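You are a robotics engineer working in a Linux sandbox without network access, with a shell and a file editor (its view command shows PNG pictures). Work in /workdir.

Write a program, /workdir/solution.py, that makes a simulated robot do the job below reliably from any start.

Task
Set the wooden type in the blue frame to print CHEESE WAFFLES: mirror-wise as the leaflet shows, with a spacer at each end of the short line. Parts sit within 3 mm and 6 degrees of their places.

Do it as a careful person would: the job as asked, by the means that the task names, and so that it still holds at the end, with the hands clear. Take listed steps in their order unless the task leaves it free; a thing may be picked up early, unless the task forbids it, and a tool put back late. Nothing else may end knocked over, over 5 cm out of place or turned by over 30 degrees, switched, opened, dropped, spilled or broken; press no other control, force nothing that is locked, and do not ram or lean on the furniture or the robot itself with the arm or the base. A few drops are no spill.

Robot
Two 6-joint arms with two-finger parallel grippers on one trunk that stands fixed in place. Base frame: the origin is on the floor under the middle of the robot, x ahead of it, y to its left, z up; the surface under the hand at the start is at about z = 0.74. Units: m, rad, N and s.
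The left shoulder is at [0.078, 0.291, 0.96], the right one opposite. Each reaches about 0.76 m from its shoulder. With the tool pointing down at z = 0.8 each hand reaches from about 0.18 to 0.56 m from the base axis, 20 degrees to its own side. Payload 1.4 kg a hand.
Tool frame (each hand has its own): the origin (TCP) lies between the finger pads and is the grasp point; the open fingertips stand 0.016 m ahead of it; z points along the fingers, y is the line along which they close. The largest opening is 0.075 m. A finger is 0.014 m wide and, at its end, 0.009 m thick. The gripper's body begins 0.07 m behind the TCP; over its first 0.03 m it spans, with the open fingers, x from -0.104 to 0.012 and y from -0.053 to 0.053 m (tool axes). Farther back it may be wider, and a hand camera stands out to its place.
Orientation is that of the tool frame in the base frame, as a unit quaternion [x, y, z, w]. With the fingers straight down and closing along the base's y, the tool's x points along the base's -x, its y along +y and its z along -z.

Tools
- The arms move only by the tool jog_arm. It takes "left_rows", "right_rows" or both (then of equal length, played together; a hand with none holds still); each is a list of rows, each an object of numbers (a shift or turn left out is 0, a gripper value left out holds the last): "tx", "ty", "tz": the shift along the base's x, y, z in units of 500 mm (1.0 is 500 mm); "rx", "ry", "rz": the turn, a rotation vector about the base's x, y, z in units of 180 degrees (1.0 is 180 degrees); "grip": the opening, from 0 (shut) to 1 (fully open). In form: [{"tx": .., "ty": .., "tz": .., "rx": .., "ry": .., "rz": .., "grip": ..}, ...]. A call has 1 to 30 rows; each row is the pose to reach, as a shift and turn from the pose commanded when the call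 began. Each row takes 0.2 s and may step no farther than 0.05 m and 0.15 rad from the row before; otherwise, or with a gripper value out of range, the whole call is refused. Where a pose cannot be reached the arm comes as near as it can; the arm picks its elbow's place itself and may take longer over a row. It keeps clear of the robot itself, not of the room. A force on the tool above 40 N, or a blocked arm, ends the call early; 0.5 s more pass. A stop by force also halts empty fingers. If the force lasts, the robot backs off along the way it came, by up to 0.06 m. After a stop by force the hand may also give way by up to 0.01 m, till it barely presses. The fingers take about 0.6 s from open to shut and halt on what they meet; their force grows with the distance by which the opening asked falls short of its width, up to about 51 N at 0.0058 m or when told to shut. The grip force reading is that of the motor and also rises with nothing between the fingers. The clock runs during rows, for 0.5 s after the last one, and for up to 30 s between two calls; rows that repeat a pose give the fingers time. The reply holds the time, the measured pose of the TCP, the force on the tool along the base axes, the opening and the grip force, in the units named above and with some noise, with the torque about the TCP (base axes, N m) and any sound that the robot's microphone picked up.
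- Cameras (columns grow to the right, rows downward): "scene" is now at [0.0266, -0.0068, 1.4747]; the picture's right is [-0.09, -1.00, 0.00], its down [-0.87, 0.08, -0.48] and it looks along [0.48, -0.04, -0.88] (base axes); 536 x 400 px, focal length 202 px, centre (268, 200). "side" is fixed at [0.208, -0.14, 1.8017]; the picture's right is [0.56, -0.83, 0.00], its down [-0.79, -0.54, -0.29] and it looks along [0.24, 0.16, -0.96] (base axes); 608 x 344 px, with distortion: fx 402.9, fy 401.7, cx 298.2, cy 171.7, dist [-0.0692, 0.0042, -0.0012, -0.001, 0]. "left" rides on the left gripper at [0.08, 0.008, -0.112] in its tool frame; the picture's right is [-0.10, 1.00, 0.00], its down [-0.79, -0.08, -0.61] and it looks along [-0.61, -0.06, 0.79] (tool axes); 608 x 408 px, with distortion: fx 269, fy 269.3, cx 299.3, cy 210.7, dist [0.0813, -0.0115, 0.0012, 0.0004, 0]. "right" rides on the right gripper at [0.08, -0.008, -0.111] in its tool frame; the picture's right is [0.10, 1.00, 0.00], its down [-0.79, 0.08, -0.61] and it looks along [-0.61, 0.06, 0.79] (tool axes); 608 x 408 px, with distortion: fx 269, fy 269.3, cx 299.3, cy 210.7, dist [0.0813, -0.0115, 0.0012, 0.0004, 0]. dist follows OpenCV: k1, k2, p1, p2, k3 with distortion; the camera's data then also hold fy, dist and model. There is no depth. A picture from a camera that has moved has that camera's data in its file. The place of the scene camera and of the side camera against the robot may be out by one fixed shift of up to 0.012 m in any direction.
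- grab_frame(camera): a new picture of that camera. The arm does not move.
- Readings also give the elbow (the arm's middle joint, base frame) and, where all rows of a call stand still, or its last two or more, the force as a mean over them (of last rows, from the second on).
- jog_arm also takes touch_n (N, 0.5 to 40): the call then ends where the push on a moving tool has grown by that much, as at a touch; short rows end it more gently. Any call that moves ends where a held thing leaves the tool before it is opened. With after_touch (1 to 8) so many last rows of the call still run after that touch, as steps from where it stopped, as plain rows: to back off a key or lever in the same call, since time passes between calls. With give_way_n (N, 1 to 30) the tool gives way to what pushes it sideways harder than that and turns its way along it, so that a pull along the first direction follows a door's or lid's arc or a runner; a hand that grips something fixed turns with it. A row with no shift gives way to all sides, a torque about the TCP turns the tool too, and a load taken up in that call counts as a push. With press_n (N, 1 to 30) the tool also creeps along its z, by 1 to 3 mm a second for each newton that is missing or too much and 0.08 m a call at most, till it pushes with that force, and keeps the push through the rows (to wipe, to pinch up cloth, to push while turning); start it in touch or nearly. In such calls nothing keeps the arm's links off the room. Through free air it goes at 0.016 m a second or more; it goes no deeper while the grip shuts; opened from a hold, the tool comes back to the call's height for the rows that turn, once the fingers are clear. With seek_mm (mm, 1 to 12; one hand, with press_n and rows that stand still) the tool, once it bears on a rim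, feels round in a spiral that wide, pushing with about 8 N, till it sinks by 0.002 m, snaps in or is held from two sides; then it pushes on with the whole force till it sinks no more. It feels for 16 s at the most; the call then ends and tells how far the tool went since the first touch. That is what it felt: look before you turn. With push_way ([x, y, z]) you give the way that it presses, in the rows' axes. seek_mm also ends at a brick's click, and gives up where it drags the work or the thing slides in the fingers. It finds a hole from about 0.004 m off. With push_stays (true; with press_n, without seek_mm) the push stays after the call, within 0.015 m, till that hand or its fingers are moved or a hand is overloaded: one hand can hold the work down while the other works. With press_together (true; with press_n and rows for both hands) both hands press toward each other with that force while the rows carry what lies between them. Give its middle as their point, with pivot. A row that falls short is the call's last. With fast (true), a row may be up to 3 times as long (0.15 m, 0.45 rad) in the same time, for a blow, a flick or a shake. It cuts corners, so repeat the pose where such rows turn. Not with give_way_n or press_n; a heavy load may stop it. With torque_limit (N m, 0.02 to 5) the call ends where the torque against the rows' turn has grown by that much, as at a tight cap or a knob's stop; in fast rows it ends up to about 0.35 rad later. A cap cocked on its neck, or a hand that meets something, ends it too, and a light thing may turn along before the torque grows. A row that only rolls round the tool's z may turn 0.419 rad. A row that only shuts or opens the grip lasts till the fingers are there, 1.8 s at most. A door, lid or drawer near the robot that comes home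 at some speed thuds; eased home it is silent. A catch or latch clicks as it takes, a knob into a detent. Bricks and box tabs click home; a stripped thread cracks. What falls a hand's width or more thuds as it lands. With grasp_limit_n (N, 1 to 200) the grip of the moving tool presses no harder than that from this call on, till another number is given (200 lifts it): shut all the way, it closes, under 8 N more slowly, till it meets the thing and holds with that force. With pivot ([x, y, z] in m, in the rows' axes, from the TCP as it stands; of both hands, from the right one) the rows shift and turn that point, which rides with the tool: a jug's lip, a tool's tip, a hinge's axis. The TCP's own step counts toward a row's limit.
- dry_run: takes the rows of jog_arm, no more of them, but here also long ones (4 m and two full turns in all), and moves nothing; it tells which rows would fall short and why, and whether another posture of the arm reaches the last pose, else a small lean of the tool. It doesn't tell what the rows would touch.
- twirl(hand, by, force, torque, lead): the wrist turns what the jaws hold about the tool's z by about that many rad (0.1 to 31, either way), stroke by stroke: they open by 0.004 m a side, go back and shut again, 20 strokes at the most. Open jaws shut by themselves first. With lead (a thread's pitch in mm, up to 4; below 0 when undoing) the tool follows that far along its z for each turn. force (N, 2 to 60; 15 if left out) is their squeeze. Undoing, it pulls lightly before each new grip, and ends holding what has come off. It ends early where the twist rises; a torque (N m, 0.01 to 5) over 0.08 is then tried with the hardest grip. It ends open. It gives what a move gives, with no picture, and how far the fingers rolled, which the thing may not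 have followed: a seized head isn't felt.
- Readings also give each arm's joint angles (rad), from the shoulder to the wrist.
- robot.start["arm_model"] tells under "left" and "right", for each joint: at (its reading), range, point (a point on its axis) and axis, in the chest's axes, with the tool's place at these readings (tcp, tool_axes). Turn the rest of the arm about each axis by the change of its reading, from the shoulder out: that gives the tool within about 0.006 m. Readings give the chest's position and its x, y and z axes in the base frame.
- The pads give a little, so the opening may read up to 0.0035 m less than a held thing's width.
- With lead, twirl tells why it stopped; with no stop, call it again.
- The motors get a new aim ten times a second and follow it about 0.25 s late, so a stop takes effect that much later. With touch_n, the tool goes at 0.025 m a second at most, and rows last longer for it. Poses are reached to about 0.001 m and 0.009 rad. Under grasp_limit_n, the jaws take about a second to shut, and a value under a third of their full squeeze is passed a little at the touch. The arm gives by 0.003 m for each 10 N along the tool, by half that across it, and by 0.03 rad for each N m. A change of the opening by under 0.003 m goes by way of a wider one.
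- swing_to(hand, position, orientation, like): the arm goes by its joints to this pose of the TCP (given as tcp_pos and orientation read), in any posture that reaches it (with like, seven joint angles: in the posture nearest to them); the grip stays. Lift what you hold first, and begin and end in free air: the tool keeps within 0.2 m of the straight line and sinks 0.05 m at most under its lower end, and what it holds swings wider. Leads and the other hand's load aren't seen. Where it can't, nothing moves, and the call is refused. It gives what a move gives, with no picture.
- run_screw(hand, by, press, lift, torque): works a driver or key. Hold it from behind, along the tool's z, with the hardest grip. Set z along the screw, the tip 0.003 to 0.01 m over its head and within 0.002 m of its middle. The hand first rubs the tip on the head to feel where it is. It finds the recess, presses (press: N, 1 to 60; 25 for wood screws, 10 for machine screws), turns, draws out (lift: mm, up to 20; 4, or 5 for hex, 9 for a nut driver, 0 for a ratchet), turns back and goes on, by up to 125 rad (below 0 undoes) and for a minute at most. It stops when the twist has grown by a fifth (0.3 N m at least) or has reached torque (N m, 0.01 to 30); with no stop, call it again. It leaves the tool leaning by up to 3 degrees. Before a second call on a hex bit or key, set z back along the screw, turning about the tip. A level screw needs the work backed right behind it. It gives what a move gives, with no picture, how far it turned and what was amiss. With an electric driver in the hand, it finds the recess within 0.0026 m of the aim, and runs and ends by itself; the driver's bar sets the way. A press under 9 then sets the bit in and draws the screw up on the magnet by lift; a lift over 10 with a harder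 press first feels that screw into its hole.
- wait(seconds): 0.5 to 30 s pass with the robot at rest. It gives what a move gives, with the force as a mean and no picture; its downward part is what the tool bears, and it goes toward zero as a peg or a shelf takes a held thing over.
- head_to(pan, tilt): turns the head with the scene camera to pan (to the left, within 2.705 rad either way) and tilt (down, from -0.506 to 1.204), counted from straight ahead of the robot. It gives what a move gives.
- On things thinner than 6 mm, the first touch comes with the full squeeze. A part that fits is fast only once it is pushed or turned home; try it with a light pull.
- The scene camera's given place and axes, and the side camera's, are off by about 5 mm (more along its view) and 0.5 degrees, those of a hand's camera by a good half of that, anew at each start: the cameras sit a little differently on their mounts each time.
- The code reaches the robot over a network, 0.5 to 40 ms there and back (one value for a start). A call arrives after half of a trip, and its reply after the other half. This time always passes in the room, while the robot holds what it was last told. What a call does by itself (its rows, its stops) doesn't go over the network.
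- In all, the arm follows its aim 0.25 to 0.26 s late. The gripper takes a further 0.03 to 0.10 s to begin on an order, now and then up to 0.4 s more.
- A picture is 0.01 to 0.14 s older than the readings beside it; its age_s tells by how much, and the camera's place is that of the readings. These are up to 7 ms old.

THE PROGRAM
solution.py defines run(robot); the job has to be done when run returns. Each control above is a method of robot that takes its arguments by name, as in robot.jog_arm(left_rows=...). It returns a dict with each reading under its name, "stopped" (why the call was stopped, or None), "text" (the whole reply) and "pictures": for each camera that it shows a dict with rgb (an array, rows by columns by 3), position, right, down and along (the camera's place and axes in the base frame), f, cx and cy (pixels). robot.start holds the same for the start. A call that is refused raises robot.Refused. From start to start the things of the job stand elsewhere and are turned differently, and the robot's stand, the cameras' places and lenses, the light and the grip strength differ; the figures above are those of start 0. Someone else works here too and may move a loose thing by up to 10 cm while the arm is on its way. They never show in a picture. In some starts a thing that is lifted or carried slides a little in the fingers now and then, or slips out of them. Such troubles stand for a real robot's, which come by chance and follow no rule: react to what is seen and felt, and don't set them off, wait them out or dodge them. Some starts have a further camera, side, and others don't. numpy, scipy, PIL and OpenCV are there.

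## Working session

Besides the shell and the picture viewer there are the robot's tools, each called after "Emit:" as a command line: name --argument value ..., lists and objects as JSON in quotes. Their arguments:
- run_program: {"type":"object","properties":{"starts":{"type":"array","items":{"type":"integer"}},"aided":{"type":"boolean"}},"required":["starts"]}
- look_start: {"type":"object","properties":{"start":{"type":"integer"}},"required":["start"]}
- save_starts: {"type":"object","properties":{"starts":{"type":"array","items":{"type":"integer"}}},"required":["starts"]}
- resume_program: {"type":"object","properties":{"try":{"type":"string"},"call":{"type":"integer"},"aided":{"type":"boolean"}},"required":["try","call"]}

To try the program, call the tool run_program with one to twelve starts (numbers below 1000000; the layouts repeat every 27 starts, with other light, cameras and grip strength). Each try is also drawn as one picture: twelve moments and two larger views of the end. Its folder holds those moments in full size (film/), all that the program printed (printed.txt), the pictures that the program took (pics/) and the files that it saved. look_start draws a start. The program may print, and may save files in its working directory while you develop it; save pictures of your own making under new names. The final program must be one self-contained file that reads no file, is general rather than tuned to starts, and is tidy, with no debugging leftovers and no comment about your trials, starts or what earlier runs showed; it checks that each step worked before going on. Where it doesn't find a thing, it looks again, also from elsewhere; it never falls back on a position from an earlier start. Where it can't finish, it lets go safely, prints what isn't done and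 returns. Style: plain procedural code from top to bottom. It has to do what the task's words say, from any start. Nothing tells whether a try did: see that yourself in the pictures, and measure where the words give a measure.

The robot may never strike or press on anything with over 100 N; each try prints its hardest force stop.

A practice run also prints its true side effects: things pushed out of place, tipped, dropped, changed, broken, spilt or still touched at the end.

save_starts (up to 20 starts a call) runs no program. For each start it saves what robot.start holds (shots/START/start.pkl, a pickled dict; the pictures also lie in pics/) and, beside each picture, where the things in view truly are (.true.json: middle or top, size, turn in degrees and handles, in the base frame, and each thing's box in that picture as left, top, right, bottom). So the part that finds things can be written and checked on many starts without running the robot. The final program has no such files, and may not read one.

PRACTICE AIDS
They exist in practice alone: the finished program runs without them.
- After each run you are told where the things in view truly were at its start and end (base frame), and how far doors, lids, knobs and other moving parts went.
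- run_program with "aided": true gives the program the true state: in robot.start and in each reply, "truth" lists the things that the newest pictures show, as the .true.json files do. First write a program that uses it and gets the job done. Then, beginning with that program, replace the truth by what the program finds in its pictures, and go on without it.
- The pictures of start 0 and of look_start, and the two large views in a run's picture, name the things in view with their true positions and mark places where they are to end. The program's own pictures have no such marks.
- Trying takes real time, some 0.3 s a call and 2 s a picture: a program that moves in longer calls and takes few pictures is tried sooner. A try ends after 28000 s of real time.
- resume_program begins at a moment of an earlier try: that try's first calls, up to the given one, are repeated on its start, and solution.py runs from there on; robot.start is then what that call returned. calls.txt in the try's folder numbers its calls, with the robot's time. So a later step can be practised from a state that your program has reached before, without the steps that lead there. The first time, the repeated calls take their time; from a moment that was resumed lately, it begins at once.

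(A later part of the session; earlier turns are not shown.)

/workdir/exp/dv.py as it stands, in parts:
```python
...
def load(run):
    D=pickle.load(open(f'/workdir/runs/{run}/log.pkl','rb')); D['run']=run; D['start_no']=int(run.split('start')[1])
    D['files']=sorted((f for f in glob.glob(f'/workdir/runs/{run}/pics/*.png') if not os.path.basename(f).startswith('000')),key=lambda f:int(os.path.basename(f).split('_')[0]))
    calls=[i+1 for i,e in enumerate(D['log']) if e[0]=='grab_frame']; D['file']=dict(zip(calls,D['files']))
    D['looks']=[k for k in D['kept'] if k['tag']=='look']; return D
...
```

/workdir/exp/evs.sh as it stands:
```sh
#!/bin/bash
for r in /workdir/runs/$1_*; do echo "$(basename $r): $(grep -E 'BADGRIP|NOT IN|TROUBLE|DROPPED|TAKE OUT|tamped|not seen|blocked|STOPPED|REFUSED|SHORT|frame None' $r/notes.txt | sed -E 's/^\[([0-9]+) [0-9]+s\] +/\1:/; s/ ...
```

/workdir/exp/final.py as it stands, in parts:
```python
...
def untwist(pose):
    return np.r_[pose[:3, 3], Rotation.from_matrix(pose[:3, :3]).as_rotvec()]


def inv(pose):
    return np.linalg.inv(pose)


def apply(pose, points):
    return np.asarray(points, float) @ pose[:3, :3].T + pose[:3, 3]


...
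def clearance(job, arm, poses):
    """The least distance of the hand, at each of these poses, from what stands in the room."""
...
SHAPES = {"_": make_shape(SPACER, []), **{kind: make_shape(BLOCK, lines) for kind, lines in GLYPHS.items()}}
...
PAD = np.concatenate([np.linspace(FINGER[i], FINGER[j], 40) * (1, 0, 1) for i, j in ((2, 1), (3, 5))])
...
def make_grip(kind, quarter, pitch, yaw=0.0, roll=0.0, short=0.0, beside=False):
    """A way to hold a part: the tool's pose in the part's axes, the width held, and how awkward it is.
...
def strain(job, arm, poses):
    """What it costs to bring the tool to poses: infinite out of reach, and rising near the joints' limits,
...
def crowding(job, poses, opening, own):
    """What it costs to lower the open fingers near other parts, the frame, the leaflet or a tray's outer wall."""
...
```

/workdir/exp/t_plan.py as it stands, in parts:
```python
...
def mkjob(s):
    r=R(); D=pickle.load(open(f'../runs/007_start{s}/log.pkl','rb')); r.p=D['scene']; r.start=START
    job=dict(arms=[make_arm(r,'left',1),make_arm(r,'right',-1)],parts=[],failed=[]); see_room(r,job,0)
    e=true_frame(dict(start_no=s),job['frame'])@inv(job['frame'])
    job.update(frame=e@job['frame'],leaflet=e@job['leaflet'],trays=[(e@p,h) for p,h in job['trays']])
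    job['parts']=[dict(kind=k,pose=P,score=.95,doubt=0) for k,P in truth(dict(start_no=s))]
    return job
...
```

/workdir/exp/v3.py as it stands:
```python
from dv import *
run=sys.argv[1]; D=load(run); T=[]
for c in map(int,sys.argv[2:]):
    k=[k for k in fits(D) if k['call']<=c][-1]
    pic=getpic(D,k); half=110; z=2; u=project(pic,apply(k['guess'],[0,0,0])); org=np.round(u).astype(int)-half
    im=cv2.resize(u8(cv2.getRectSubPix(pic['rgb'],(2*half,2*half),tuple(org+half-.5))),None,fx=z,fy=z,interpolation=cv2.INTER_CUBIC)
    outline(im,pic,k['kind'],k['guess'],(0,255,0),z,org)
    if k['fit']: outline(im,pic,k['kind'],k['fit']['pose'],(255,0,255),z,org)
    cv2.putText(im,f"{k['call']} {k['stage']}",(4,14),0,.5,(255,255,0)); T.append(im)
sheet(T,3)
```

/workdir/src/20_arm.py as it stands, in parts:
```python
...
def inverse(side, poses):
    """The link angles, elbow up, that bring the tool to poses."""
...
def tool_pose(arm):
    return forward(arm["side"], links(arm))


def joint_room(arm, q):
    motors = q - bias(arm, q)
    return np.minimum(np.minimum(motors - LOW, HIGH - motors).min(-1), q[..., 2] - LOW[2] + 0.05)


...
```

```bash
cd /workdir/exp && cat > t16.py <<'E'
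from t_plan import *
job=mkjob(16); part=[p for p in job['parts'] if p['kind']=='_' and p['pose'][0,3]<.3][0]; arm=job['arms'][1]
print(part['pose'][:3,3],[(p[:3,3].round(3).tolist(),h.round(3).tolist()) for p,h in job['trays']])
R=[]
for st in itertools.product(range(4),np.arange(-0.9,0.71,0.1),np.arange(-4,5)*.175,(0,-.16,.16,-.32,.32)):
    g=make_grip('_',*st); T=(part['pose']@g['tool'])[None]; H=(part['pose']@g['hover'])[None]
    a,b=strain(job,arm,T)[0],strain(job,arm,H)[0]
    if np.isfinite(max(a,b)):
        c=crowding(job,T,g['opening'],part)[0]; q=inverse(-1,T)[0]
        R.append((g['cost']+max(a,b)+c,st,g['cost'],a,b,c,clearance(job,arm,T)[0]*1e3,joint_room(arm,q),q))
for qs in ((0,2),(1,),(3,)):
    for r in sorted([r for r in R if r[1][0] in qs],key=lambda r:r[0])[:10]: print(round(r[0],2),np.round(r[1],2),np.round(r[2:8],2),r[8])
    print()
E
python3 t16.py; grep -n "FINGER" ../src/40_pic.py
```

```text
[ 0.22 -0.31  0.74] [([0.351, -0.338, 0.745], [0.104, 0.094]), ([0.35, 0.137, 0.745], [0.102, 0.094])]
2.92 [0.   0.2  0.   0.16] [0.83 0.59 0.59 1.5  1.83 0.55] [-0.32  0.35  2.49  0.54 -0.07  0.93]
3.07 [0.   0.3  0.   0.16] [0.96 0.6  0.45 1.5  1.64 0.61] [-0.37  0.43  2.44  0.59 -0.13  0.86]
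3.11 [0.   0.1  0.   0.16] [ 0.69  0.92  0.92  1.5  -0.8   0.5 ] [-0.26  0.29  2.54  0.5  -0.    1.01]
3.61 [0.   0.3  0.18 0.16] [1.5  0.6  0.29 1.5  1.64 0.64] [-0.31  0.45  2.4   0.62 -0.09  0.75]
3.74 [ 0.   -0.    0.    0.16] [ 0.56  1.68  1.68  1.5  -3.56  0.46] [-0.19  0.24  2.58  0.47  0.07  1.09]
3.9 [0.   0.6  0.18 0.  ] [ 1.07  1.33  0.37  1.5  -2.28  0.75] [-0.5   0.63  2.29  0.73 -0.32  0.51]
3.94 [ 0.   -0.    0.    0.32] [ 2.37  0.07  0.    1.5  10.86  0.6 ] [-0.13  0.36  2.44  0.63  0.13  1.16]
3.95 [ 0.    0.3  -0.18  0.16] [ 1.18  1.27  1.27  1.5  -2.07  0.56] [-0.43  0.4   2.48  0.56 -0.17  0.97]
3.97 [0.   0.5  0.   0.16] [ 1.24  1.23  0.22  1.5  -1.93  0.72] [-0.45  0.58  2.32  0.71 -0.24  0.72]
4.0 [0.   0.4  0.   0.16] [ 1.1   1.4   0.33  1.5  -2.56  0.66] [-0.41  0.5   2.38  0.65 -0.19  0.79]

2.03 [1.  0.6 0.  0. ] [ 0.7   1.33  0.    0.   -2.28  0.62] [ 0.1   0.72  2.11  0.9   0.11 -0.17]
2.32 [ 1.    0.5   0.   -0.16] [ 1.34  0.98  0.05  0.   -1.03  0.67] [-0.01  0.66  2.16  0.85 -0.01 -0.27]
2.5 [ 1.    0.6  -0.18  0.  ] [ 1.17  1.33  0.    0.   -2.28  0.6 ] [ 0.02  0.73  2.1   0.92  0.06 -0.08]
2.74 [ 1.    0.5   0.18 -0.32] [ 1.76  0.99  0.07  0.   -1.04  0.61] [-0.03  0.71  2.11  0.9  -0.06 -0.44]
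2.95 [ 1.    0.5   0.18 -0.16] [ 1.39  0.98  0.05  0.58 -1.03  0.68] [ 0.07  0.65  2.17  0.84  0.04 -0.35]
3.0 [ 1.    0.5  -0.18  0.  ] [ 1.07  1.92  0.    0.   -4.45  0.69] [ 0.02  0.64  2.17  0.83  0.05 -0.09]
3.05 [1.   0.6  0.18 0.  ] [ 1.17  1.33  0.    0.55 -2.28  0.64] [ 0.17  0.71  2.14  0.87  0.17 -0.25]
3.15 [ 1.    0.5   0.   -0.32] [ 2.13  1.02  0.38  0.   -1.15  0.62] [-0.1   0.71  2.12  0.89 -0.11 -0.35]
3.22 [ 1.    0.6  -0.35  0.  ] [ 1.89  1.33  0.    0.   -2.28  0.59] [-0.05  0.73  2.09  0.92  0.   -0.  ]
3.23 [1.  0.5 0.  0. ] [ 0.6   2.3   0.    0.34 -5.8   0.7 ] [ 0.09  0.63  2.19  0.81  0.1  -0.18]


5:FINGER = np.array([(-70, 0, -70), (-29.3, 0, -15), (-6.5, 0, 16.2), (5.4, 0, 16.2), (5.4, 2.7, 16.2),
69:        finger = (FINGER + (0, gap / 2, 0)) * (1, side, 1)
```

```bash
cd /workdir && exp/evs.sh 020; grep -n -v "settle\|edge\|in place" runs/020_start258/notes.txt | cut -c1-190 | awk '/PLAN|BAD|STOP|SHORT|not seen|map|DROP|TROUB|NOT IN|blocked|gripped|put/' | head -150
```

```text
020_start244: 
020_start245: 286:SHORT row 1 ;290:blocked ;290:BADGRIP;301:SHORT row 1 ;305:blocked ;305:BADGRIP;440:SHORT row 11 ;573:not seen S ;
020_start246: 346:NOT IN;355:NOT IN;364:NOT IN;
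020_start248: 269:NOT IN;278:NOT IN;287:NOT IN;
020_start250: 390:BADGRIP;488:NOT IN;496:NOT IN;505:NOT IN;523:frame None;539:TROUBLE;
020_start252: 208:NOT IN;217:NOT IN;226:NOT IN;279:not seen E ;281:not seen E ;
020_start254: 
020_start256: 541:frame None;557:TROUBLE;
020_start257: 536:frame None;
020_start258: 173:NOT IN;182:NOT IN;191:NOT IN;212:NOT IN;218:NOT IN;224:NOT IN;244:NOT IN;250:STOPPED jog_arm stopped in row 22 (right hand): the force on the tool passed its limit at 40 N (the readings are from after the stop); the commanded pose is now the measured one;251:SHORT row 2 ;254:NOT IN;260:NOT IN;277:frame None;294:TROUBLE;299:tamped E ;307:TAKE OUT E (place 4 of CHEESE);329:TAKE OUT H (place 3 of CHEESE);760:BADGRIP
020_start259: 281:blocked ;289:blocked ;292:blocked ;300:blocked ;301:BADGRIP;317:blocked ;330:DROPPED;331:SHORT row 10 ;341:SHORT row 13 ;346:SHORT row 1 ;351:SHORT row 1 ;356:SHORT row 2 ;361:SHORT row 4 ;365:TROUBLE;370:SHORT row 14 ;376:SHORT row 15 ;382:SHORT row 14 ;387:SHORT row 4 ;394:not seen _ ;408:not seen _ ;451:TROUBLE;491:TROUBLE;533:STOPPED jog_arm stopped in row 10 (right hand): the arm was blocked (arm near the ro
020_start260: 82:blocked ;90:blocked ;98:blocked ;106:blocked ;107:BADGRIP;
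5:[70 126s] map L0.95 S0.91 P0.93 F0.94 C0.95 _0.93 F0.95 S0.95 E0.91 H0.90 E0.90 U0.94 E0.95 E0.94 W0.90 A0.95 O0.93 _0.93
6:[70 126s] PLAN _ right True 0.0133 [0. 0.] 0.0 [ 0.3936 -0.2641]
13:[82 148s]   gripped 26.9 [ 0.2 -0.1  0.3  0.7 -2.  -0.4]
24:[97 175s] PLAN C right True 0.5318 [0. 0.] 0.0315 [ 0.4739 -0.2638]
28:[104 185s]   gripped 26.9 [ 0.4  1.7 -0.4  1.2  0.4 -6.8]
39:[119 214s] PLAN H right False 1.4331 [-23.   0.] 0.38 [ 0.5794 -0.2798]
43:[126 228s]   gripped 20.7 [ 0.2  0.3  1.   2.5  0.7 -0.7]
44:[130 237s]   put [ 1.   0.1  0.2 -2.4 -3.7  0.9] [ 0.5146 -0.2676  0.74  ]
45:[133 241s] PLAN H right True 0.1436 [-8.  0.] 0.098 [ 0.5135 -0.2676]
50:[141 256s]   gripped 26.9 [-1.4 -0.  -1.5 -0.   5.1 -2.3]
61:[156 283s] PLAN E right True 0.9574 [9. 0.] 0.244 [ 0.4514 -0.3358]
65:[163 294s]   gripped 26.7 [-0.4 -1.1  2.2 -0.4  4.2 -3. ]
74:[173 317s]   NOT IN
83:[182 336s]   NOT IN
92:[191 354s]   NOT IN
93:[194 363s]   put [ 0.3 -0.3  2.  -1.3  7.3 -1.4] [ 0.4693 -0.3573  0.745 ]
94:[197 368s] PLAN E right True 1.771 [-16.   0.] 0.196 [ 0.4693 -0.3569]
99:[205 388s]   gripped 26.7 [-1.1  0.  -2.4  4.3  5.4 -0.5]
105:[212 406s]   NOT IN
111:[218 420s]   NOT IN
117:[224 434s]   NOT IN
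118:[227 442s]   put [-0.1 -2.3  3.4  2.8 -1.5  1.9] [ 0.4694 -0.3547  0.745 ]
119:[230 445s] PLAN E right True 4.9525 [0. 0.] 0.0315 [ 0.4694 -0.3525]
123:[237 461s]   gripped 26.9 [-0.2 -0.3 -0.2 -0.3 -7.  -1.8]
129:[244 478s]   NOT IN
134:[250 493s] STOPPED jog_arm stopped in row 22 (right hand): the force on the tool passed its limit at 40 N (the readings are from after the stop); the commanded pose is now the measured o
135:[251 494s] SHORT row 2 (row 2: the arm can't take that pose from this posture; short by 0.008 m and 0.0 rad)
136:[254 496s]   NOT IN
142:[260 511s]   NOT IN
143:[263 518s]   put [ 0.6  1.2  3.5 -3.5 -1.   3.8] [ 0.4865 -0.3616  0.745 ]
144:[266 522s] PLAN E right True 7.0065 [0. 0.] 0.0315 [ 0.4858 -0.3627]
148:[273 537s]   gripped 26.6 [ 0.  -0.7  0.5  0.7  2.   3. ]
160:[294 577s] TROUBLE
187:[318 622s]   put [ 2.4  0.8  1.2  1.4 -4.5  1.4] [ 0.5011 -0.267   0.74  ]
207:[339 653s]   put [ 2.6  0.9  0.4 -3.5 -5.9  5.4] [ 0.6058 -0.2528  0.74  ]
211:[344 660s] PLAN H right True 5.694 [-24.   0.] 0.294 [ 0.6031 -0.2536]
213:[346 664s] PLAN H right False 7.8051 [0. 9.] 0.56 [ 0.6083 -0.2538]
218:[354 678s]   gripped 27.0 [-0.8 -0.1 -1.   1.2  3.2 -1.7]
219:[358 687s]   put [ 3.  -1.1  3.9 -1.9 -6.8 -0. ] [ 0.486  -0.3567  0.745 ]
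220:[361 691s] PLAN H right True 5.694 [-24.   0.] 0.294 [ 0.4828 -0.3556]
225:[369 704s]   gripped 26.7 [ 1.3  0.1  1.6  0.7 -3.9 -2.5]
236:[384 731s] PLAN E right True 0.196 [-16.   0.] 0.196 [ 0.4973 -0.2754]
241:[392 746s]   gripped 27.0 [ 0.2 -0.5  0.6  1.   2.1 -1.3]
252:[407 775s] PLAN E left False 1.4754 [0. 0.] 0.0 [0.4611 0.121 ]
256:[415 794s]   gripped 26.8 [ 0.1  1.5 -0.2 -0.5  2.5  4.4]
257:[419 801s]   put [ 0.6 -0.3  1.9  1.6  1.4 -3.8] [0.4388 0.0943 0.745 ]
258:[422 805s] PLAN E right True 0.294 [-24.   0.] 0.294 [0.4382 0.0946]
265:[433 823s]   gripped 26.8 [-1.5 -0.6 -1.1 -2.9  3.6  2.1]
276:[448 851s] PLAN S right False 3.0842 [-39.   0.] 0.576 [ 0.6605 -0.1084]
280:[456 868s]   gripped 21.1 [-0.1 -0.7  2.5  0.4 -2.7 -2.1]
281:[460 877s]   put [  2.9   0.    5.4  -2.5 -10.2   4.6] [ 0.499  -0.2659  0.74  ]
282:[463 880s] PLAN S right True 0.294 [-24.   0.] 0.294 [ 0.4959 -0.2659]
286:[470 893s]   gripped 26.5 [ 0.5  0.2  0.9  0.7 -0.3  1. ]
297:[485 921s] PLAN E left False 1.7715 [0. 0.] 0.0 [0.4632 0.2109]
301:[493 938s]   gripped 27.0 [-4.3  0.6 -1.2 -0.6  7.2  5.3]
302:[497 948s]   put [-1.4 -2.1  1.3 -5.7  2.2 -2.4] [0.4392 0.0949 0.745 ]
303:[500 952s] PLAN E right True 0.5436 [-24.   0.] 0.294 [0.4407 0.0972]
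308:[509 969s]   gripped 26.8 [-1.4 -0.8 -1.2 -5.3  6.  -0.1]
319:[524 996s] PLAN _ left False 2.8163 [0. 0.] 0.0 [0.564  0.2213]
326:[537 1021s]   gripped 27.2 [-0.9  1.2 -0.7  1.2  7.7  1.7]
327:[541 1028s]   put [-1.1 -2.4 -0.4 -8.1  5.8 -1.4] [0.439  0.0945 0.745 ]
328:[544 1033s] PLAN _ right True 1.2433 [-24.   0.] 0.5829 [0.4403 0.0972]
334:[555 1056s]   gripped 26.8 [-1.9  0.7 -1.1 -3.4  1.1 -1.6]
345:[570 1084s] PLAN W left False 1.6154 [-23.   0.] 0.38 [0.5004 0.066 ]
352:[582 1107s]   gripped 20.8 [ 1.2 -1.2  0.9 -5.3 -7.6 -1.2]
353:[586 1116s]   put [ 1.8 -0.3  1.  -6.3 -6.5  4.6] [0.4991 0.0201 0.745 ]
354:[589 1120s] PLAN W right True 0.294 [-24.   0.] 0.294 [0.4971 0.0206]
358:[597 1136s]   gripped 26.7 [-0.7 -1.  -1.9 -1.7  3.2 -3.6]
369:[612 1164s] PLAN A left False 1.1666 [-11.   0.] 0.14 [0.4442 0.0377]
373:[620 1180s]   gripped 26.9 [-0.4  1.3 -0.8  5.9 10.   1.1]
374:[624 1189s]   put [ 0.6  0.6  0.7  1.3 -3.4  0.4] [0.4536 0.0208 0.745 ]
375:[627 1193s] PLAN A right True 0.196 [-16.   0.] 0.196 [0.453  0.0201]
380:[636 1208s]   gripped 26.9 [-0.9 -1.2 -1.9 -4.7 -0.2 -0.7]
391:[651 1237s] PLAN F right True 0.0315 [0. 0.] 0.0315 [ 0.3769 -0.0574]
399:[663 1253s]   gripped 26.6 [ 0.9  0.2  2.2 -3.5 -1.7  0.8]
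410:[678 1281s] PLAN F right False 1.4503 [-32.   0.] 0.485 [ 0.6054 -0.1828]
417:[689 1298s]   gripped 20.9 [-0.3  0.  -0.2 -1.6  6.1  1.1]
418:[693 1305s]   put [  6.8   2.1   4.2   7.6 -21.9   2.8] [ 0.4995 -0.2647  0.74  ]
419:[696 1309s] PLAN F right True 0.0315 [0. 0.] 0.0315 [ 0.4921 -0.267 ]
426:[707 1324s]   gripped 26.8 [0.4 0.8 0.5 0.4 4.  1.5]
437:[722 1351s] PLAN L right True 0.0315 [0. 0.] 0.0315 [ 0.4384 -0.4092]
442:[731 1365s]   gripped 26.9 [-6.2  3.1 -5.7  6.3 14.  -0. ]
453:[746 1394s] PLAN E right False 2.1499 [-39.   0.] 0.476 [ 0.6646 -0.1879]
462:[760 1417s]   gripped 0.0 [-10.8  -6.9 -18.1 -12.6  38.9  -2.9]
463:[760 1417s] BADGRIP
464:[766 1424s] PLAN E right False 3.1592 [-32.  16.] 1.6202 [ 0.665  -0.1861]
473:[780 1443s]   gripped 27.2 [-6.8 -3.2 -8.6 -4.3 31.3 -2.9]
474:[784 1451s]   put [ 3.6 -0.7  2.6  7.7 -6.1  2. ] [ 0.4992 -0.2641  0.74  ]
475:[787 1454s] PLAN E right True 0.098 [-8.  0.] 0.098 [ 0.4953 -0.2637]
480:[795 1465s]   gripped 26.9 [ 1.6 -0.3  1.5 -0.5 -3.8 -1.5]
491:[810 1494s] PLAN S right False 3.4868 [-49.   0.] 0.602 [ 0.6905 -0.5165]
497:[820 1513s]   gripped 26.8 [-0.2  1.3 -0.8  4.9  3.9  2.9]
498:[824 1521s]   put [ 1.4  1.3  5.7  7.3 -6.9  9.4] [ 0.4997 -0.2643  0.74  ]
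499:[827 1525s] PLAN S right True 0.1336 [-8.  0.] 0.098 [ 0.4981 -0.2658]
504:[835 1537s]   gripped 26.9 [-2.7 -0.4 -4.1  0.6  3.8 -1.3]
515:[850 1566s] TROUBLE
583:[868 1596s]   put [ -0.2  -3.   -1.1 -10.1   1.3   2.4] [0.4835 0.0329 0.745 ]
599:[873 1602s] PLAN S right True 0.819 [-24.   0.] 0.294 [0.4837 0.0363]
603:[880 1613s]   gripped 27.1 [ 1.7 -1.2 -1.3 -3.2  0.5 -4.8]
```

```bash
cd /workdir && sed -n 50,166p runs/020_start258/notes.txt | cut -c1-150
```

```text
[141 256s]   gripped 26.9 [-1.4 -0.  -1.5 -0.   5.1 -2.3]
[145 261s]   held 0.96 [ -6.   -0.4  -6.5  -7.6 -25.8  23.2]
[145 261s]   frame [-3.2 -0.3 -0.7 -5.1 -4.4  0.6]
[146 264s]    edge -4.9 -5.5 3.8
[147 267s]    edge -7.4 -2.5 -7.7
[148 269s]    edge -7.0 -0.8 -7.8
[149 273s]    edge -5.6 1.1 -9.6
[150 274s]    edge -5.8 0.5 -10.8
[151 277s]    edge 3.8 -0.7 -9.2
[152 278s]    edge 1.6 0.2 -10.9
[156 283s]   in place H 0.93 0.2 -0.2
[156 283s] PLAN E right True 0.9574 [9. 0.] 0.244 [ 0.4514 -0.3358]
[158 285s]   pinpoint 0.94 [ 1. -1. -5.  6.]
[159 288s]    settle [ 0.9 -1.5  0.8 -0.4 -1.4 -4. ]
[160 289s]    settle [ 0.2 -1.1  2.  -0.4  1.3 -3. ]
[163 294s]   gripped 26.7 [-0.4 -1.1  2.2 -0.4  4.2 -3. ]
[167 301s]   held 0.92 [  1.4   0.1  -1.    3.2 -27.7   6.8]
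[167 301s]   frame [ 2.4  0.1 -2.5  2.2  3.2  0.3]
[168 304s]    edge -4.6 -5.6 7.2
[169 306s]    edge -2.9 -2.6 -8.2
[170 308s]    edge -3.7 -0.4 -6.8
[171 312s]    edge -3.7 2.1 -5.1
[172 314s]    edge -2.8 0.1 -5.7
[173 317s]    edge -5.9 2.4 16.5
[173 317s]   NOT IN
[176 320s]   held 0.92 [  1.4   0.   -1.    0.9 -26.7   6.2]
[176 320s]   frame [-0.1 -0.7 -2.5 -0.5  1.6  1.2]
[177 323s]    edge -5.2 -6.6 5.9
[178 325s]    edge -4.8 -5.5 -7.9
[179 327s]    edge -5.4 -1.2 -6.4
[180 331s]    edge -4.5 0.7 -4.9
[181 333s]    edge -4.0 -1.4 -5.0
[182 336s]    edge -6.6 0.3 18.0
[182 336s]   NOT IN
[185 339s]   held 0.92 [  1.4   0.1  -1.1   1.5 -25.6   7. ]
[185 339s]   frame [ 0.6  0.7 -2.4 -0.7  2.3 -0.4]
[186 342s]    edge -5.7 -2.5 4.8
[187 344s]    edge -4.5 -2.0 -7.7
[188 346s]    edge -5.1 -0.5 -6.9
[189 350s]    edge -4.6 0.9 -4.6
[190 352s]    edge -4.9 -0.5 -5.4
[191 354s]    edge -6.0 -0.5 16.9
[191 354s]   NOT IN
[194 363s]   put [ 0.3 -0.3  2.  -1.3  7.3 -1.4] [ 0.4693 -0.3573  0.745 ]
[197 368s] PLAN E right True 1.771 [-16.   0.] 0.196 [ 0.4693 -0.3569]
[199 378s]   pinpoint 0.95 [ 0. -6. -5. 10.]
[200 381s]    settle [-0.5 -0.7 -5.2 -2.9 -1.  -2.1]
[201 382s]    settle [-0.  -0.5 -2.4 -1.3  1.4  0.3]
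[202 384s]    settle [-0.4  0.4 -1.7  4.1  3.3  0.5]
[205 388s]   gripped 26.7 [-1.1  0.  -2.4  4.3  5.4 -0.5]
[209 396s]   held 0.95 [-1.1 -0.1 -1.6 -2.8 -2.8 14.8]
[209 396s]   frame [-1.9 -0.6 -1.  -8.9 -3.1 -3. ]
[210 399s]    edge -8.8 -6.9 14.1
[211 402s]    edge -9.6 -8.6 8.9
[212 406s]    edge -11.9 -13.8 26.4
[212 406s]   NOT IN
[215 410s]   held 0.96 [ -0.9  -0.5  -1.6 -23.4 -29.4  22.5]
[215 410s]   frame [-0.3  0.5 -0.5 -6.9 -3.1  0.7]
[216 413s]    edge -10.1 -3.7 11.8
[217 415s]    edge -10.3 -3.0 7.7
[218 420s]    edge -11.6 -5.1 22.4
[218 420s]   NOT IN
[221 423s]   held 0.95 [ -0.4  -0.7  -0.9 -33.  -23.   32.6]
[221 423s]   frame [-0.3 -0.1 -0.8 -6.4 -3.  -1.2]
[222 427s]    edge -9.3 0.1 11.1
[223 429s]    edge -8.8 1.1 6.3
[224 434s]    edge -10.7 -2.8 24.5
[224 434s]   NOT IN
[227 442s]   put [-0.1 -2.3  3.4  2.8 -1.5  1.9] [ 0.4694 -0.3547  0.745 ]
[230 445s] PLAN E right True 4.9525 [0. 0.] 0.0315 [ 0.4694 -0.3525]
[232 453s]   pinpoint 0.96 [-0.  1. -6. 51.]
[233 455s]    settle [-0.2 -1.6  0.6 -5.2 -3.7 -2.7]
[234 457s]    settle [-0.2 -0.3 -0.2 -0.3 -7.  -1.8]
[237 461s]   gripped 26.9 [-0.2 -0.3 -0.2 -0.3 -7.  -1.8]
[241 468s]   held 0.86 [  0.3  -0.1  -1.7   1.2 -50.8  20. ]
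[241 468s]   frame [-0.1  0.4 -0.4 -6.5 -2.4  0.8]
[242 471s]    edge -9.5 -4.5 13.0
[243 474s]    edge -8.9 -3.8 8.2
[244 478s]    edge -10.8 -7.1 14.5
[244 478s]   NOT IN
[247 482s]   held 0.88 [ -0.6  -0.1  -2.7   1.3 -43.   16.9]
[247 482s]   frame [  3.7  -3.4  -3.  -13.9 -13.2  -0. ]
[248 485s]    edge -10.0 -7.1 13.7
[249 488s]    edge -9.9 -6.4 10.6
[250 493s] STOPPED jog_arm stopped in row 22 (right hand): the force on the tool passed its limit at 40 N (the readings are from after the stop); the 
[251 494s] SHORT row 2 (row 2: the arm can't take that pose from this posture; short by 0.008 m and 0.0 rad)
[254 496s]   NOT IN
[257 499s]   held 0.89 [-1.2  0.3 -0.3 15.2 23.9  7. ]
[257 499s]   frame [  4.3  -9.2  -8.8 -13.8 -17.3  -0.8]
[258 503s]    edge -11.4 -7.2 15.1
[259 505s]    edge -11.7 -6.9 11.9
[260 511s]    edge -15.4 -11.5 30.4
[260 511s]   NOT IN
[263 518s]   put [ 0.6  1.2  3.5 -3.5 -1.   3.8] [ 0.4865 -0.3616  0.745 ]
[266 522s] PLAN E right True 7.0065 [0. 0.] 0.0315 [ 0.4858 -0.3627]
[268 529s]   pinpoint 0.97 [ 1.  0. -5. 10.]
[269 532s]    settle [ 1.1 -2.3  1.  -0.8 -4.4 -7.4]
[270 533s]    settle [ 0.  -0.7  0.5  0.7  2.   3. ]
[273 537s]   gripped 26.6 [ 0.  -0.7  0.5  0.7  2.   3. ]
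[277 544s]   held 0.86 [  0.    0.1  -2.9   7.3 -62.4   4. ]
[277 544s]   frame None
[283 554s]   held 0.64 [   1.6   -0.    -3.4   -2.4 -102.1   23. ]
[283 554s]   frame [-2.6 -1.3 -0.6 -7.5 -3.2 -5.5]
[284 557s]    edge -6.2 -7.0 4.6
[285 560s]    edge -7.9 -3.4 -4.4
[286 562s]    edge -7.6 0.3 -4.1
[287 566s]    edge -7.8 0.8 -6.4
[288 567s]    edge -8.8 -2.1 -6.5
[289 570s]    edge -4.6 -2.2 -4.9
[290 572s]    edge -8.1 -2.4 -6.4
[294 577s] TROUBLE
[296 580s]   in place _ 0.9 -0.4 -0.1
[296 580s]   in place C 0.94 0.2 -0.4
[296 580s]   in place H 0.21 2.8 -4.4
[296 580s]   in place E 0.91 -6.2 -1.4
[296 580s] PROOF [-0.1 -0.4  nan -1.4]
[298 586s]    settle [-1.8  0.4 -0.2  3.3  0.5 -2.8]
```

```bash
cd /workdir/exp && python3 v3.py 020_start258 156 167 176 185 209 215 221 241 257
```

```text
(no output)
```

View /workdir/view/a.png

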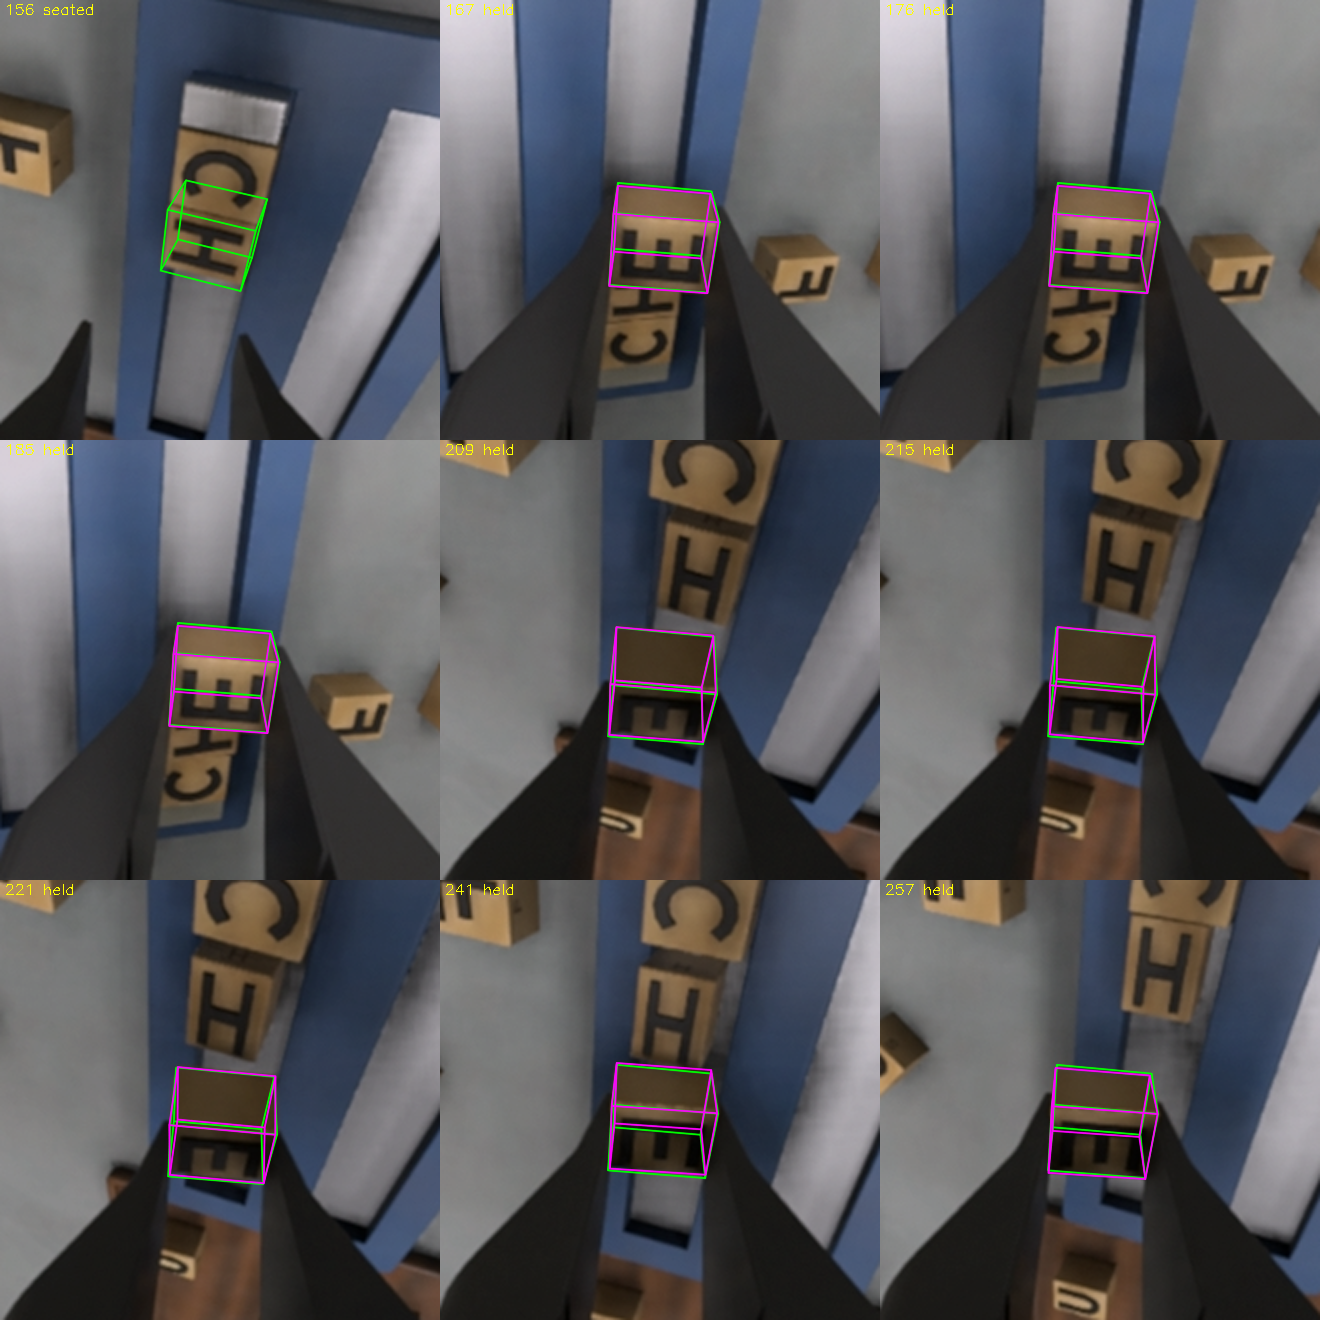

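```bash
cd /workdir/exp && cat > z22.py <<'E'
from dv import *
import re
R=[]
for d in sorted(sum((glob.glob(f'../runs/{r}_start*') for r in sys.argv[1:]),[])):
    run=os.path.basename(d)
    try: D=load(run)
    except Exception as e: print(run,e); continue
    N=open(d+'/notes.txt').read().splitlines(); last=None; prev=None
    for k in D['kept']:
        if k['tag']=='fit' and k['stage']=='held': last=k
        if k['tag']=='in' and last is not None:
            T=inv(last['guess'])@tool_pose(last['arm'])   # tool in part axes
            toward=T[0,0]<0   # tool -x points to +x (neighbour)
            pitch=np.degrees(np.arcsin(T[2,0]))
            pad=apply(T,PAD); pad=pad[pad[:,2]<.023]
            ed=[list(map(float,l.split('edge')[1].split())) for l in N if 'edge' in l and last['call']<int(l[1:].split()[0])<=k['call']]
            first=prev is None or prev[0]!=k['place']['name'] or prev[1]
            prev=(k['place']['name'],k['entered'])
            R.append(dict(run=run,call=k['call'],kind=k['kind'],index=k['place']['index'],last=k['place']['last'],toward=toward,pitch=pitch,ok=k['entered'],first=first,over=(pad[:,0].max()-SHAPES[k['kind']]['size'][0]/2)*1e3 if len(pad) else -9,low=apply(T,PAD)[:,2].min()*1e3,ed=ed,wall=k['wall'],arm=last['arm']['name'],fit=None if last['fit'] is None else untwist(inv(last['guess'])@last['fit']['pose'])*1e3))
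pickle.dump(R,open('ins.pkl','wb'))
F=[r for r in R if r['first'] and r['index']>0]
for tw in (0,1):
    for p in (-24,-16,-8,0,9,17):
        S=[r for r in F if r['toward']==tw and abs(r['pitch']-p)<4]
        if S: print('toward' if tw else 'away',p,len(S),'fail',sum(not r['ok'] for r in S),'over',np.round(np.percentile([r['over'] for r in S],(10,50,90)),1))
for r in R:
    if not r['ok'] and r['first']: print(r['run'],r['call'],r['kind'],r['index'],'last' if r['last'] else '','toward' if r['toward'] else 'away',round(r['pitch']),'over',round(r['over'],1),'low',round(r['low'],1),r['ed'][:-1])
E
python3 z22.py 018 019 020
```

```text
away -24 53 fail 1 over [-4.2 -2.  -0.6]
away -16 45 fail 1 over [-4.6 -2.7 -1.3]
away -8 40 fail 0 over [-3.8 -1.8 -0.6]
away 0 187 fail 2 over [-3.  -1.9 -0.8]
away 9 13 fail 0 over [-3.2 -2.  -1.3]
away 17 11 fail 0 over [-2.9 -2.1 -0.8]
toward -24 21 fail 0 over [-3.7 -2.6 -1.8]
toward -16 16 fail 0 over [-3.3 -2.7 -1.9]
toward -8 23 fail 0 over [-3.5 -2.3 -0.5]
toward 0 67 fail 0 over [-2.6 -1.5  0.2]
toward 9 6 fail 2 over [-1.8 -1.1  0.1]
toward 17 2 fail 2 over [-5.9 -2.5  0.9]
018_start69 320 _ 7 last away -24 over -0.8 low 13.0 [[-2.1, -0.8, 1.6], [-4.6, -1.8, -7.0], [-5.8, 4.7, -5.3], [-5.6, 5.1, -7.2]]
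018_start70 343 _ 7 last away 0 over -2.3 low 11.0 [[1.2, -5.0, -5.7], [-1.6, -4.5, -7.9], [-1.0, -3.7, -7.7], [-1.1, -0.6, -2.9], [-1.2, -1.5, -2.9]]
019_start226 291 E 6  away -17 over -11.8 low 21.0 [[-8.6, -3.7, 8.9], [-5.3, -0.8, -8.7], [-6.3, 7.4, -8.2]]
020_start246 346 A 1  toward 17 over -6.7 low 16.3 [[-5.1, -2.3, 6.9], [-3.8, -2.0, -8.9], [-3.8, 0.0, -7.9], [-4.0, 1.3, -6.2], [-4.0, -0.7, -6.1]]
020_start248 269 _ 7 last toward 17 over 1.8 low 11.5 [[2.8, -4.4, 2.3], [2.0, -5.2, -8.1], [1.6, 0.2, -9.4], [0.8, 0.1, -1.5], [0.7, -0.5, -2.5]]
020_start250 488 S 6 last away 0 over -0.5 low 11.2 [[3.5, -2.6, 1.8], [1.3, -3.0, 1.2], [1.2, 2.5, 1.7], [0.4, 2.3, 2.3], [0.4, 2.2, 0.7]]
020_start252 208 E 4  toward 9 over -1.5 low 12.6 [[-5.3, -6.1, 5.3], [-4.0, -4.4, -9.0], [-3.6, -1.7, -8.4], [-3.5, 1.2, -6.4], [-4.1, -0.6, -6.1]]
020_start258 173 E 3  toward 8 over 1.3 low 10.8 [[-4.6, -5.6, 7.2], [-2.9, -2.6, -8.2], [-3.7, -0.4, -6.8], [-3.7, 2.1, -5.1], [-2.8, 0.1, -5.7]]
```

```bash
cd /workdir && awk -F'[][ ]' '$2>=440 && $2<=570' runs/020_start250/notes.txt | grep -v settle | cut -c1-130 | head -110
```

```text
[440 791s]    edge -0.7 0.3 -4.4
[441 792s]    edge -0.7 1.6 -3.3
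[442 796s]    edge -1.5 2.2 -6.0
[443 798s]    edge -2.8 0.4 -6.8
[444 801s]    edge 2.5 1.2 -5.1
[445 802s]    edge 0.9 0.3 -5.5
[449 807s]   in place L 0.94 -0.6 0.2
[449 807s] PLAN E right True 1.3166 [17.  0.] 0.4706 [ 0.5363 -0.0228]
[451 813s]   pinpoint 0.89 [ 6. -4. -5. -3.]
[456 820s]   gripped 26.6 [-0.8 -1.1 -1.5  0.8  7.9 -2. ]
[460 827s]   held 0.74 [  0.1  -0.2  -0.7  -6.6 -13.2  11.1]
[460 827s]   frame [-0.7 -0.3  1.  -0.2  2.5  0.8]
[461 830s]    edge -2.3 -5.0 2.2
[462 833s]    edge -3.0 -2.6 -11.4
[463 834s]    edge -2.8 -0.1 -12.3
[464 838s]    edge -2.3 1.8 -13.4
[465 840s]    edge -2.3 -0.2 -13.4
[466 842s]    edge 1.9 -0.2 -12.2
[467 844s]    edge 1.1 0.1 -13.1
[471 848s]   in place E 0.95 -1.0 0.0
[471 848s] PLAN S right True 1.5315 [0. 0.] 0.0315 [ 0.5158 -0.2999]
[473 854s]   pinpoint 0.85 [ 0.  1. -0. -3.]
[478 861s]   gripped 26.7 [ 1.1  0.9  1.8 -1.4 -7.3 -0.3]
[482 867s]   held 0.67 [-0.7  0.3 -1.3  2.9 14.8 30.4]
[482 867s]   frame [ 1.4 -0.3  0.7  0.5 -1.4 -1. ]
[483 871s]    edge 3.5 -2.6 1.8
[484 873s]    edge 1.3 -3.0 1.2
[485 875s]    edge 1.2 2.5 1.7
[486 879s]    edge 0.4 2.3 2.3
[487 881s]    edge 0.4 2.2 0.7
[488 883s]    edge -2.3 -0.6 20.5
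[488 883s]   NOT IN
[491 886s]   held 0.91 [-2.1  0.1 -4.1  5.8 -9.5  1.3]
[491 886s]   frame [-0.9  0.1  1.1 -1.3  1.8  0. ]
[492 890s]    edge 2.1 -5.9 2.4
[493 892s]    edge -0.1 -5.7 0.6
[494 894s]    edge 1.2 1.2 0.9
[495 898s]    edge 1.4 5.7 3.2
[496 900s]    edge -0.2 0.1 21.3
[496 900s]   NOT IN
[499 903s]   held 0.68 [-0.7  0.3 -1.2  3.2 12.6 33.2]
[499 903s]   frame [ 0.2 -0.3  0.3  0.4  0.3 -0.8]
[500 907s]    edge 3.5 0.6 1.0
[501 910s]    edge 1.0 -0.5 -4.6
[502 911s]    edge 1.4 0.7 -4.2
[503 915s]    edge 1.3 1.6 1.7
[504 917s]    edge 0.7 1.0 0.8
[505 919s]    edge -0.6 1.3 20.0
[505 919s]   NOT IN
[508 927s]   put [-0.2  0.8 -3.5  7.6  2.5  2.4] [0.3817 0.0787 0.745 ]
[511 930s] PLAN S left True 0.7065 [0. 0.] 0.0315 [0.3819 0.0778]
[514 938s]   pinpoint 0.96 [ 0. -3. -3.  6.]
[519 946s]   gripped 26.8 [-0.3  1.  -0.2  2.7  3.3 -0.1]
[523 950s]   held 0.91 [  0.9  -0.2  -0.   -2.6 -29.1   7.8]
[523 950s]   frame None
[529 962s]    edge 4.4 -4.2 7.0
[530 965s]    edge 2.9 -6.5 -7.9
[531 966s]    edge 1.6 -2.6 -8.7
[532 970s]    edge 2.6 0.6 -11.3
[533 972s]    edge 3.9 -1.8 -11.3
[534 974s]    edge 4.7 -2.0 -9.7
[535 976s]    edge 3.5 -1.7 -10.9
[539 980s] TROUBLE
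[542 987s]   in place _ 0.9 -0.7 -0.0
[542 987s]   in place C 0.94 0.2 0.0
[542 987s]   in place H 0.95 0.0 -0.2
[542 987s]   in place E 0.95 -0.2 -0.4
[542 987s]   in place E 0.96 0.0 -0.2
[542 987s]   in place S 0.96 0.4 -0.4
[542 987s]   in place E 0.96 0.2 -0.4
[542 987s]   in place _ 0.9 0.8 -0.4
[542 987s]   in place W 0.95 0.0 -0.2
[542 987s]   in place A 0.96 0.0 0.0
[542 987s]   in place F 0.96 0.0 0.0
[542 987s]   in place F 0.96 0.0 0.0
[542 987s]   in place L 0.96 0.0 -0.2
[542 987s]   in place E 0.96 0.2 -0.2
[542 987s]   in place S 0.96 0.4 -0.2
[542 987s] PROOF [ 0.2  0.2  0.  -0.2  0.  -0.2 -0.2 -0.2  0.   0.2  0.2  0.2  0.   0.   0. ]
[543 991s] cpu 88.0025
```

```bash
cd /workdir && awk -F'[][ ]' '$2>=528 && $2<=600' runs/020_start256/notes.txt | grep -v "settle\|in place" | cut -c1-130 | head -40; echo; awk -F'[][ ]' '$2>=826 && $2<=900' runs/020_start258/notes.txt | grep -v "settle" | awk '!/in place/ || /in place S/' | cut -c1-130 | head -70
```

```text
[529 1001s] PLAN S left True 0.0315 [0. 0.] 0.0315 [0.5327 0.3805]
[531 1004s]   pinpoint 0.95 [ 4.  2. -3. 21.]
[537 1013s]   gripped 26.9 [ 1.6 -0.8  1.4 -2.7 -4.7 -0.8]
[541 1020s]   held 0.86 [ 0.   0.  -1.3 -6.1  3.6 -4.8]
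[541 1020s]   frame None
[547 1033s]    edge 2.3 -5.7 7.0
[548 1035s]    edge -0.0 -3.5 -6.3
[549 1037s]    edge -0.6 0.7 -7.0
[550 1041s]    edge 0.5 1.2 -7.7
[551 1043s]    edge 1.3 -1.0 -8.4
[552 1045s]    edge 2.3 -1.1 -7.9
[553 1047s]    edge 0.7 -0.7 -8.2
[557 1052s] TROUBLE
[559 1056s] PROOF [ 0.6 -0.2 -0.2  0.   0.  -0.4 -0.4 -0.4  0.2  0.2  0.2 -0.2  0.4  0.2 -0.2]
[560 1060s] cpu 104.8697

[827 1525s] PLAN S right True 0.1336 [-8.  0.] 0.098 [ 0.4981 -0.2658]
[829 1527s]   pinpoint 0.96 [ 7. -3. -4. 37.]
[835 1537s]   gripped 26.9 [-2.7 -0.4 -4.1  0.6  3.8 -1.3]
[839 1544s]   held 0.74 [ -0.   -0.3   2.  -11.   20.1  81.9]
[839 1544s]   frame [-0.9 -0.4  0.3  6.   2.   1.8]
[840 1548s]    edge 2.1 -5.2 4.5
[841 1550s]    edge 0.3 -1.8 -6.3
[842 1552s]    edge -0.1 0.0 -5.3
[843 1556s]    edge 0.0 2.3 -5.8
[844 1557s]    edge -0.1 -0.5 -12.8
[845 1560s]    edge 1.8 1.7 -14.9
[846 1561s]    edge 0.2 0.3 -15.8
[850 1566s]   in place S 0.7 -3.4 -4.2
[850 1566s] TROUBLE
[852 1569s]   in place S 0.95 0.4 -0.6
[852 1569s]   in place S 0.87 -2.4 -3.2
[852 1569s] PROOF [ 0.6  0.  -0.4  0.  -0.4 -0.4 -0.4  0.5 -0.2  0.   0.6  0.4  0.8  0.4  nan]
[854 1572s]   in place S 0.96 0.4 -0.4
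[854 1572s]   in place S 0.7 -3.6 -3.8
[854 1572s] PROOF [ 0.5  0.  -0.2  0.  -0.4 -0.4 -0.4  0.4 -0.2  0.   0.4  0.4  0.8  0.2  nan]
[856 1574s]   in place S 0.95 0.4 -0.4
[856 1574s]   in place S 0.86 -2.4 -3.0
[856 1574s] PROOF [ 0.2 -0.1 -0.5 -0.1 -0.5 -0.3 -0.5  0.4 -0.1  0.1  0.5  0.5  0.7  0.3  nan]
[858 1576s]   in place S 0.95 0.4 -0.4
[858 1576s]   in place S 0.85 -2.6 -3.0
[858 1576s] PROOF [ 0.2 -0.1 -0.5 -0.1 -0.5 -0.3 -0.3  0.4 -0.1  0.1  0.7  0.5  0.9  0.5  nan]
[858 1576s] TAKE OUT S (place 7 of WAFFLES)
[868 1596s]   put [ -0.2  -3.   -1.1 -10.1   1.3   2.4] [0.4835 0.0329 0.745 ]
[873 1602s]   in place S 0.95 0.2 -0.8
[873 1602s] PROOF [ 0.6  0.  -0.4  0.  -0.4 -0.4 -0.4  0.3 -0.2  0.   0.6  0.4  0.6  0.4]
[873 1602s] PLAN S right True 0.819 [-24.   0.] 0.294 [0.4837 0.0363]
[875 1605s]   pinpoint 0.92 [  1.   6.   1. -57.]
[880 1613s]   gripped 27.1 [ 1.7 -1.2 -1.3 -3.2  0.5 -4.8]
[884 1619s]   held 0.9 [-3.9 -0.1 -1.3 -5.4 66.1 13.7]
[884 1619s]   frame [-2.1 -1.8 -0.  -4.  -0.1 -7.1]
[885 1623s]    edge 1.0 -3.6 5.1
[886 1626s]    edge -1.5 -1.4 -10.0
[887 1628s]    edge -1.1 -0.2 -9.1
[888 1632s]    edge -1.3 2.2 -11.7
[889 1633s]    edge -1.3 0.3 -12.2
[890 1636s]    edge 0.2 -0.2 -11.9
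[891 1637s]    edge -0.9 0.5 -11.6
[895 1642s]   in place S 0.94 0.4 -0.2
[897 1645s]   in place S 0.96 0.4 -0.6
[897 1645s]   in place S 0.97 0.6 0.0
[897 1645s] PROOF [ 0.2 -0.2 -0.6 -0.2 -0.6 -0.6 -0.8  0.1 -0.2  0.   0.4  0.4  0.6  0.6  0. ]
[898 1649s] cpu 157.3568
```

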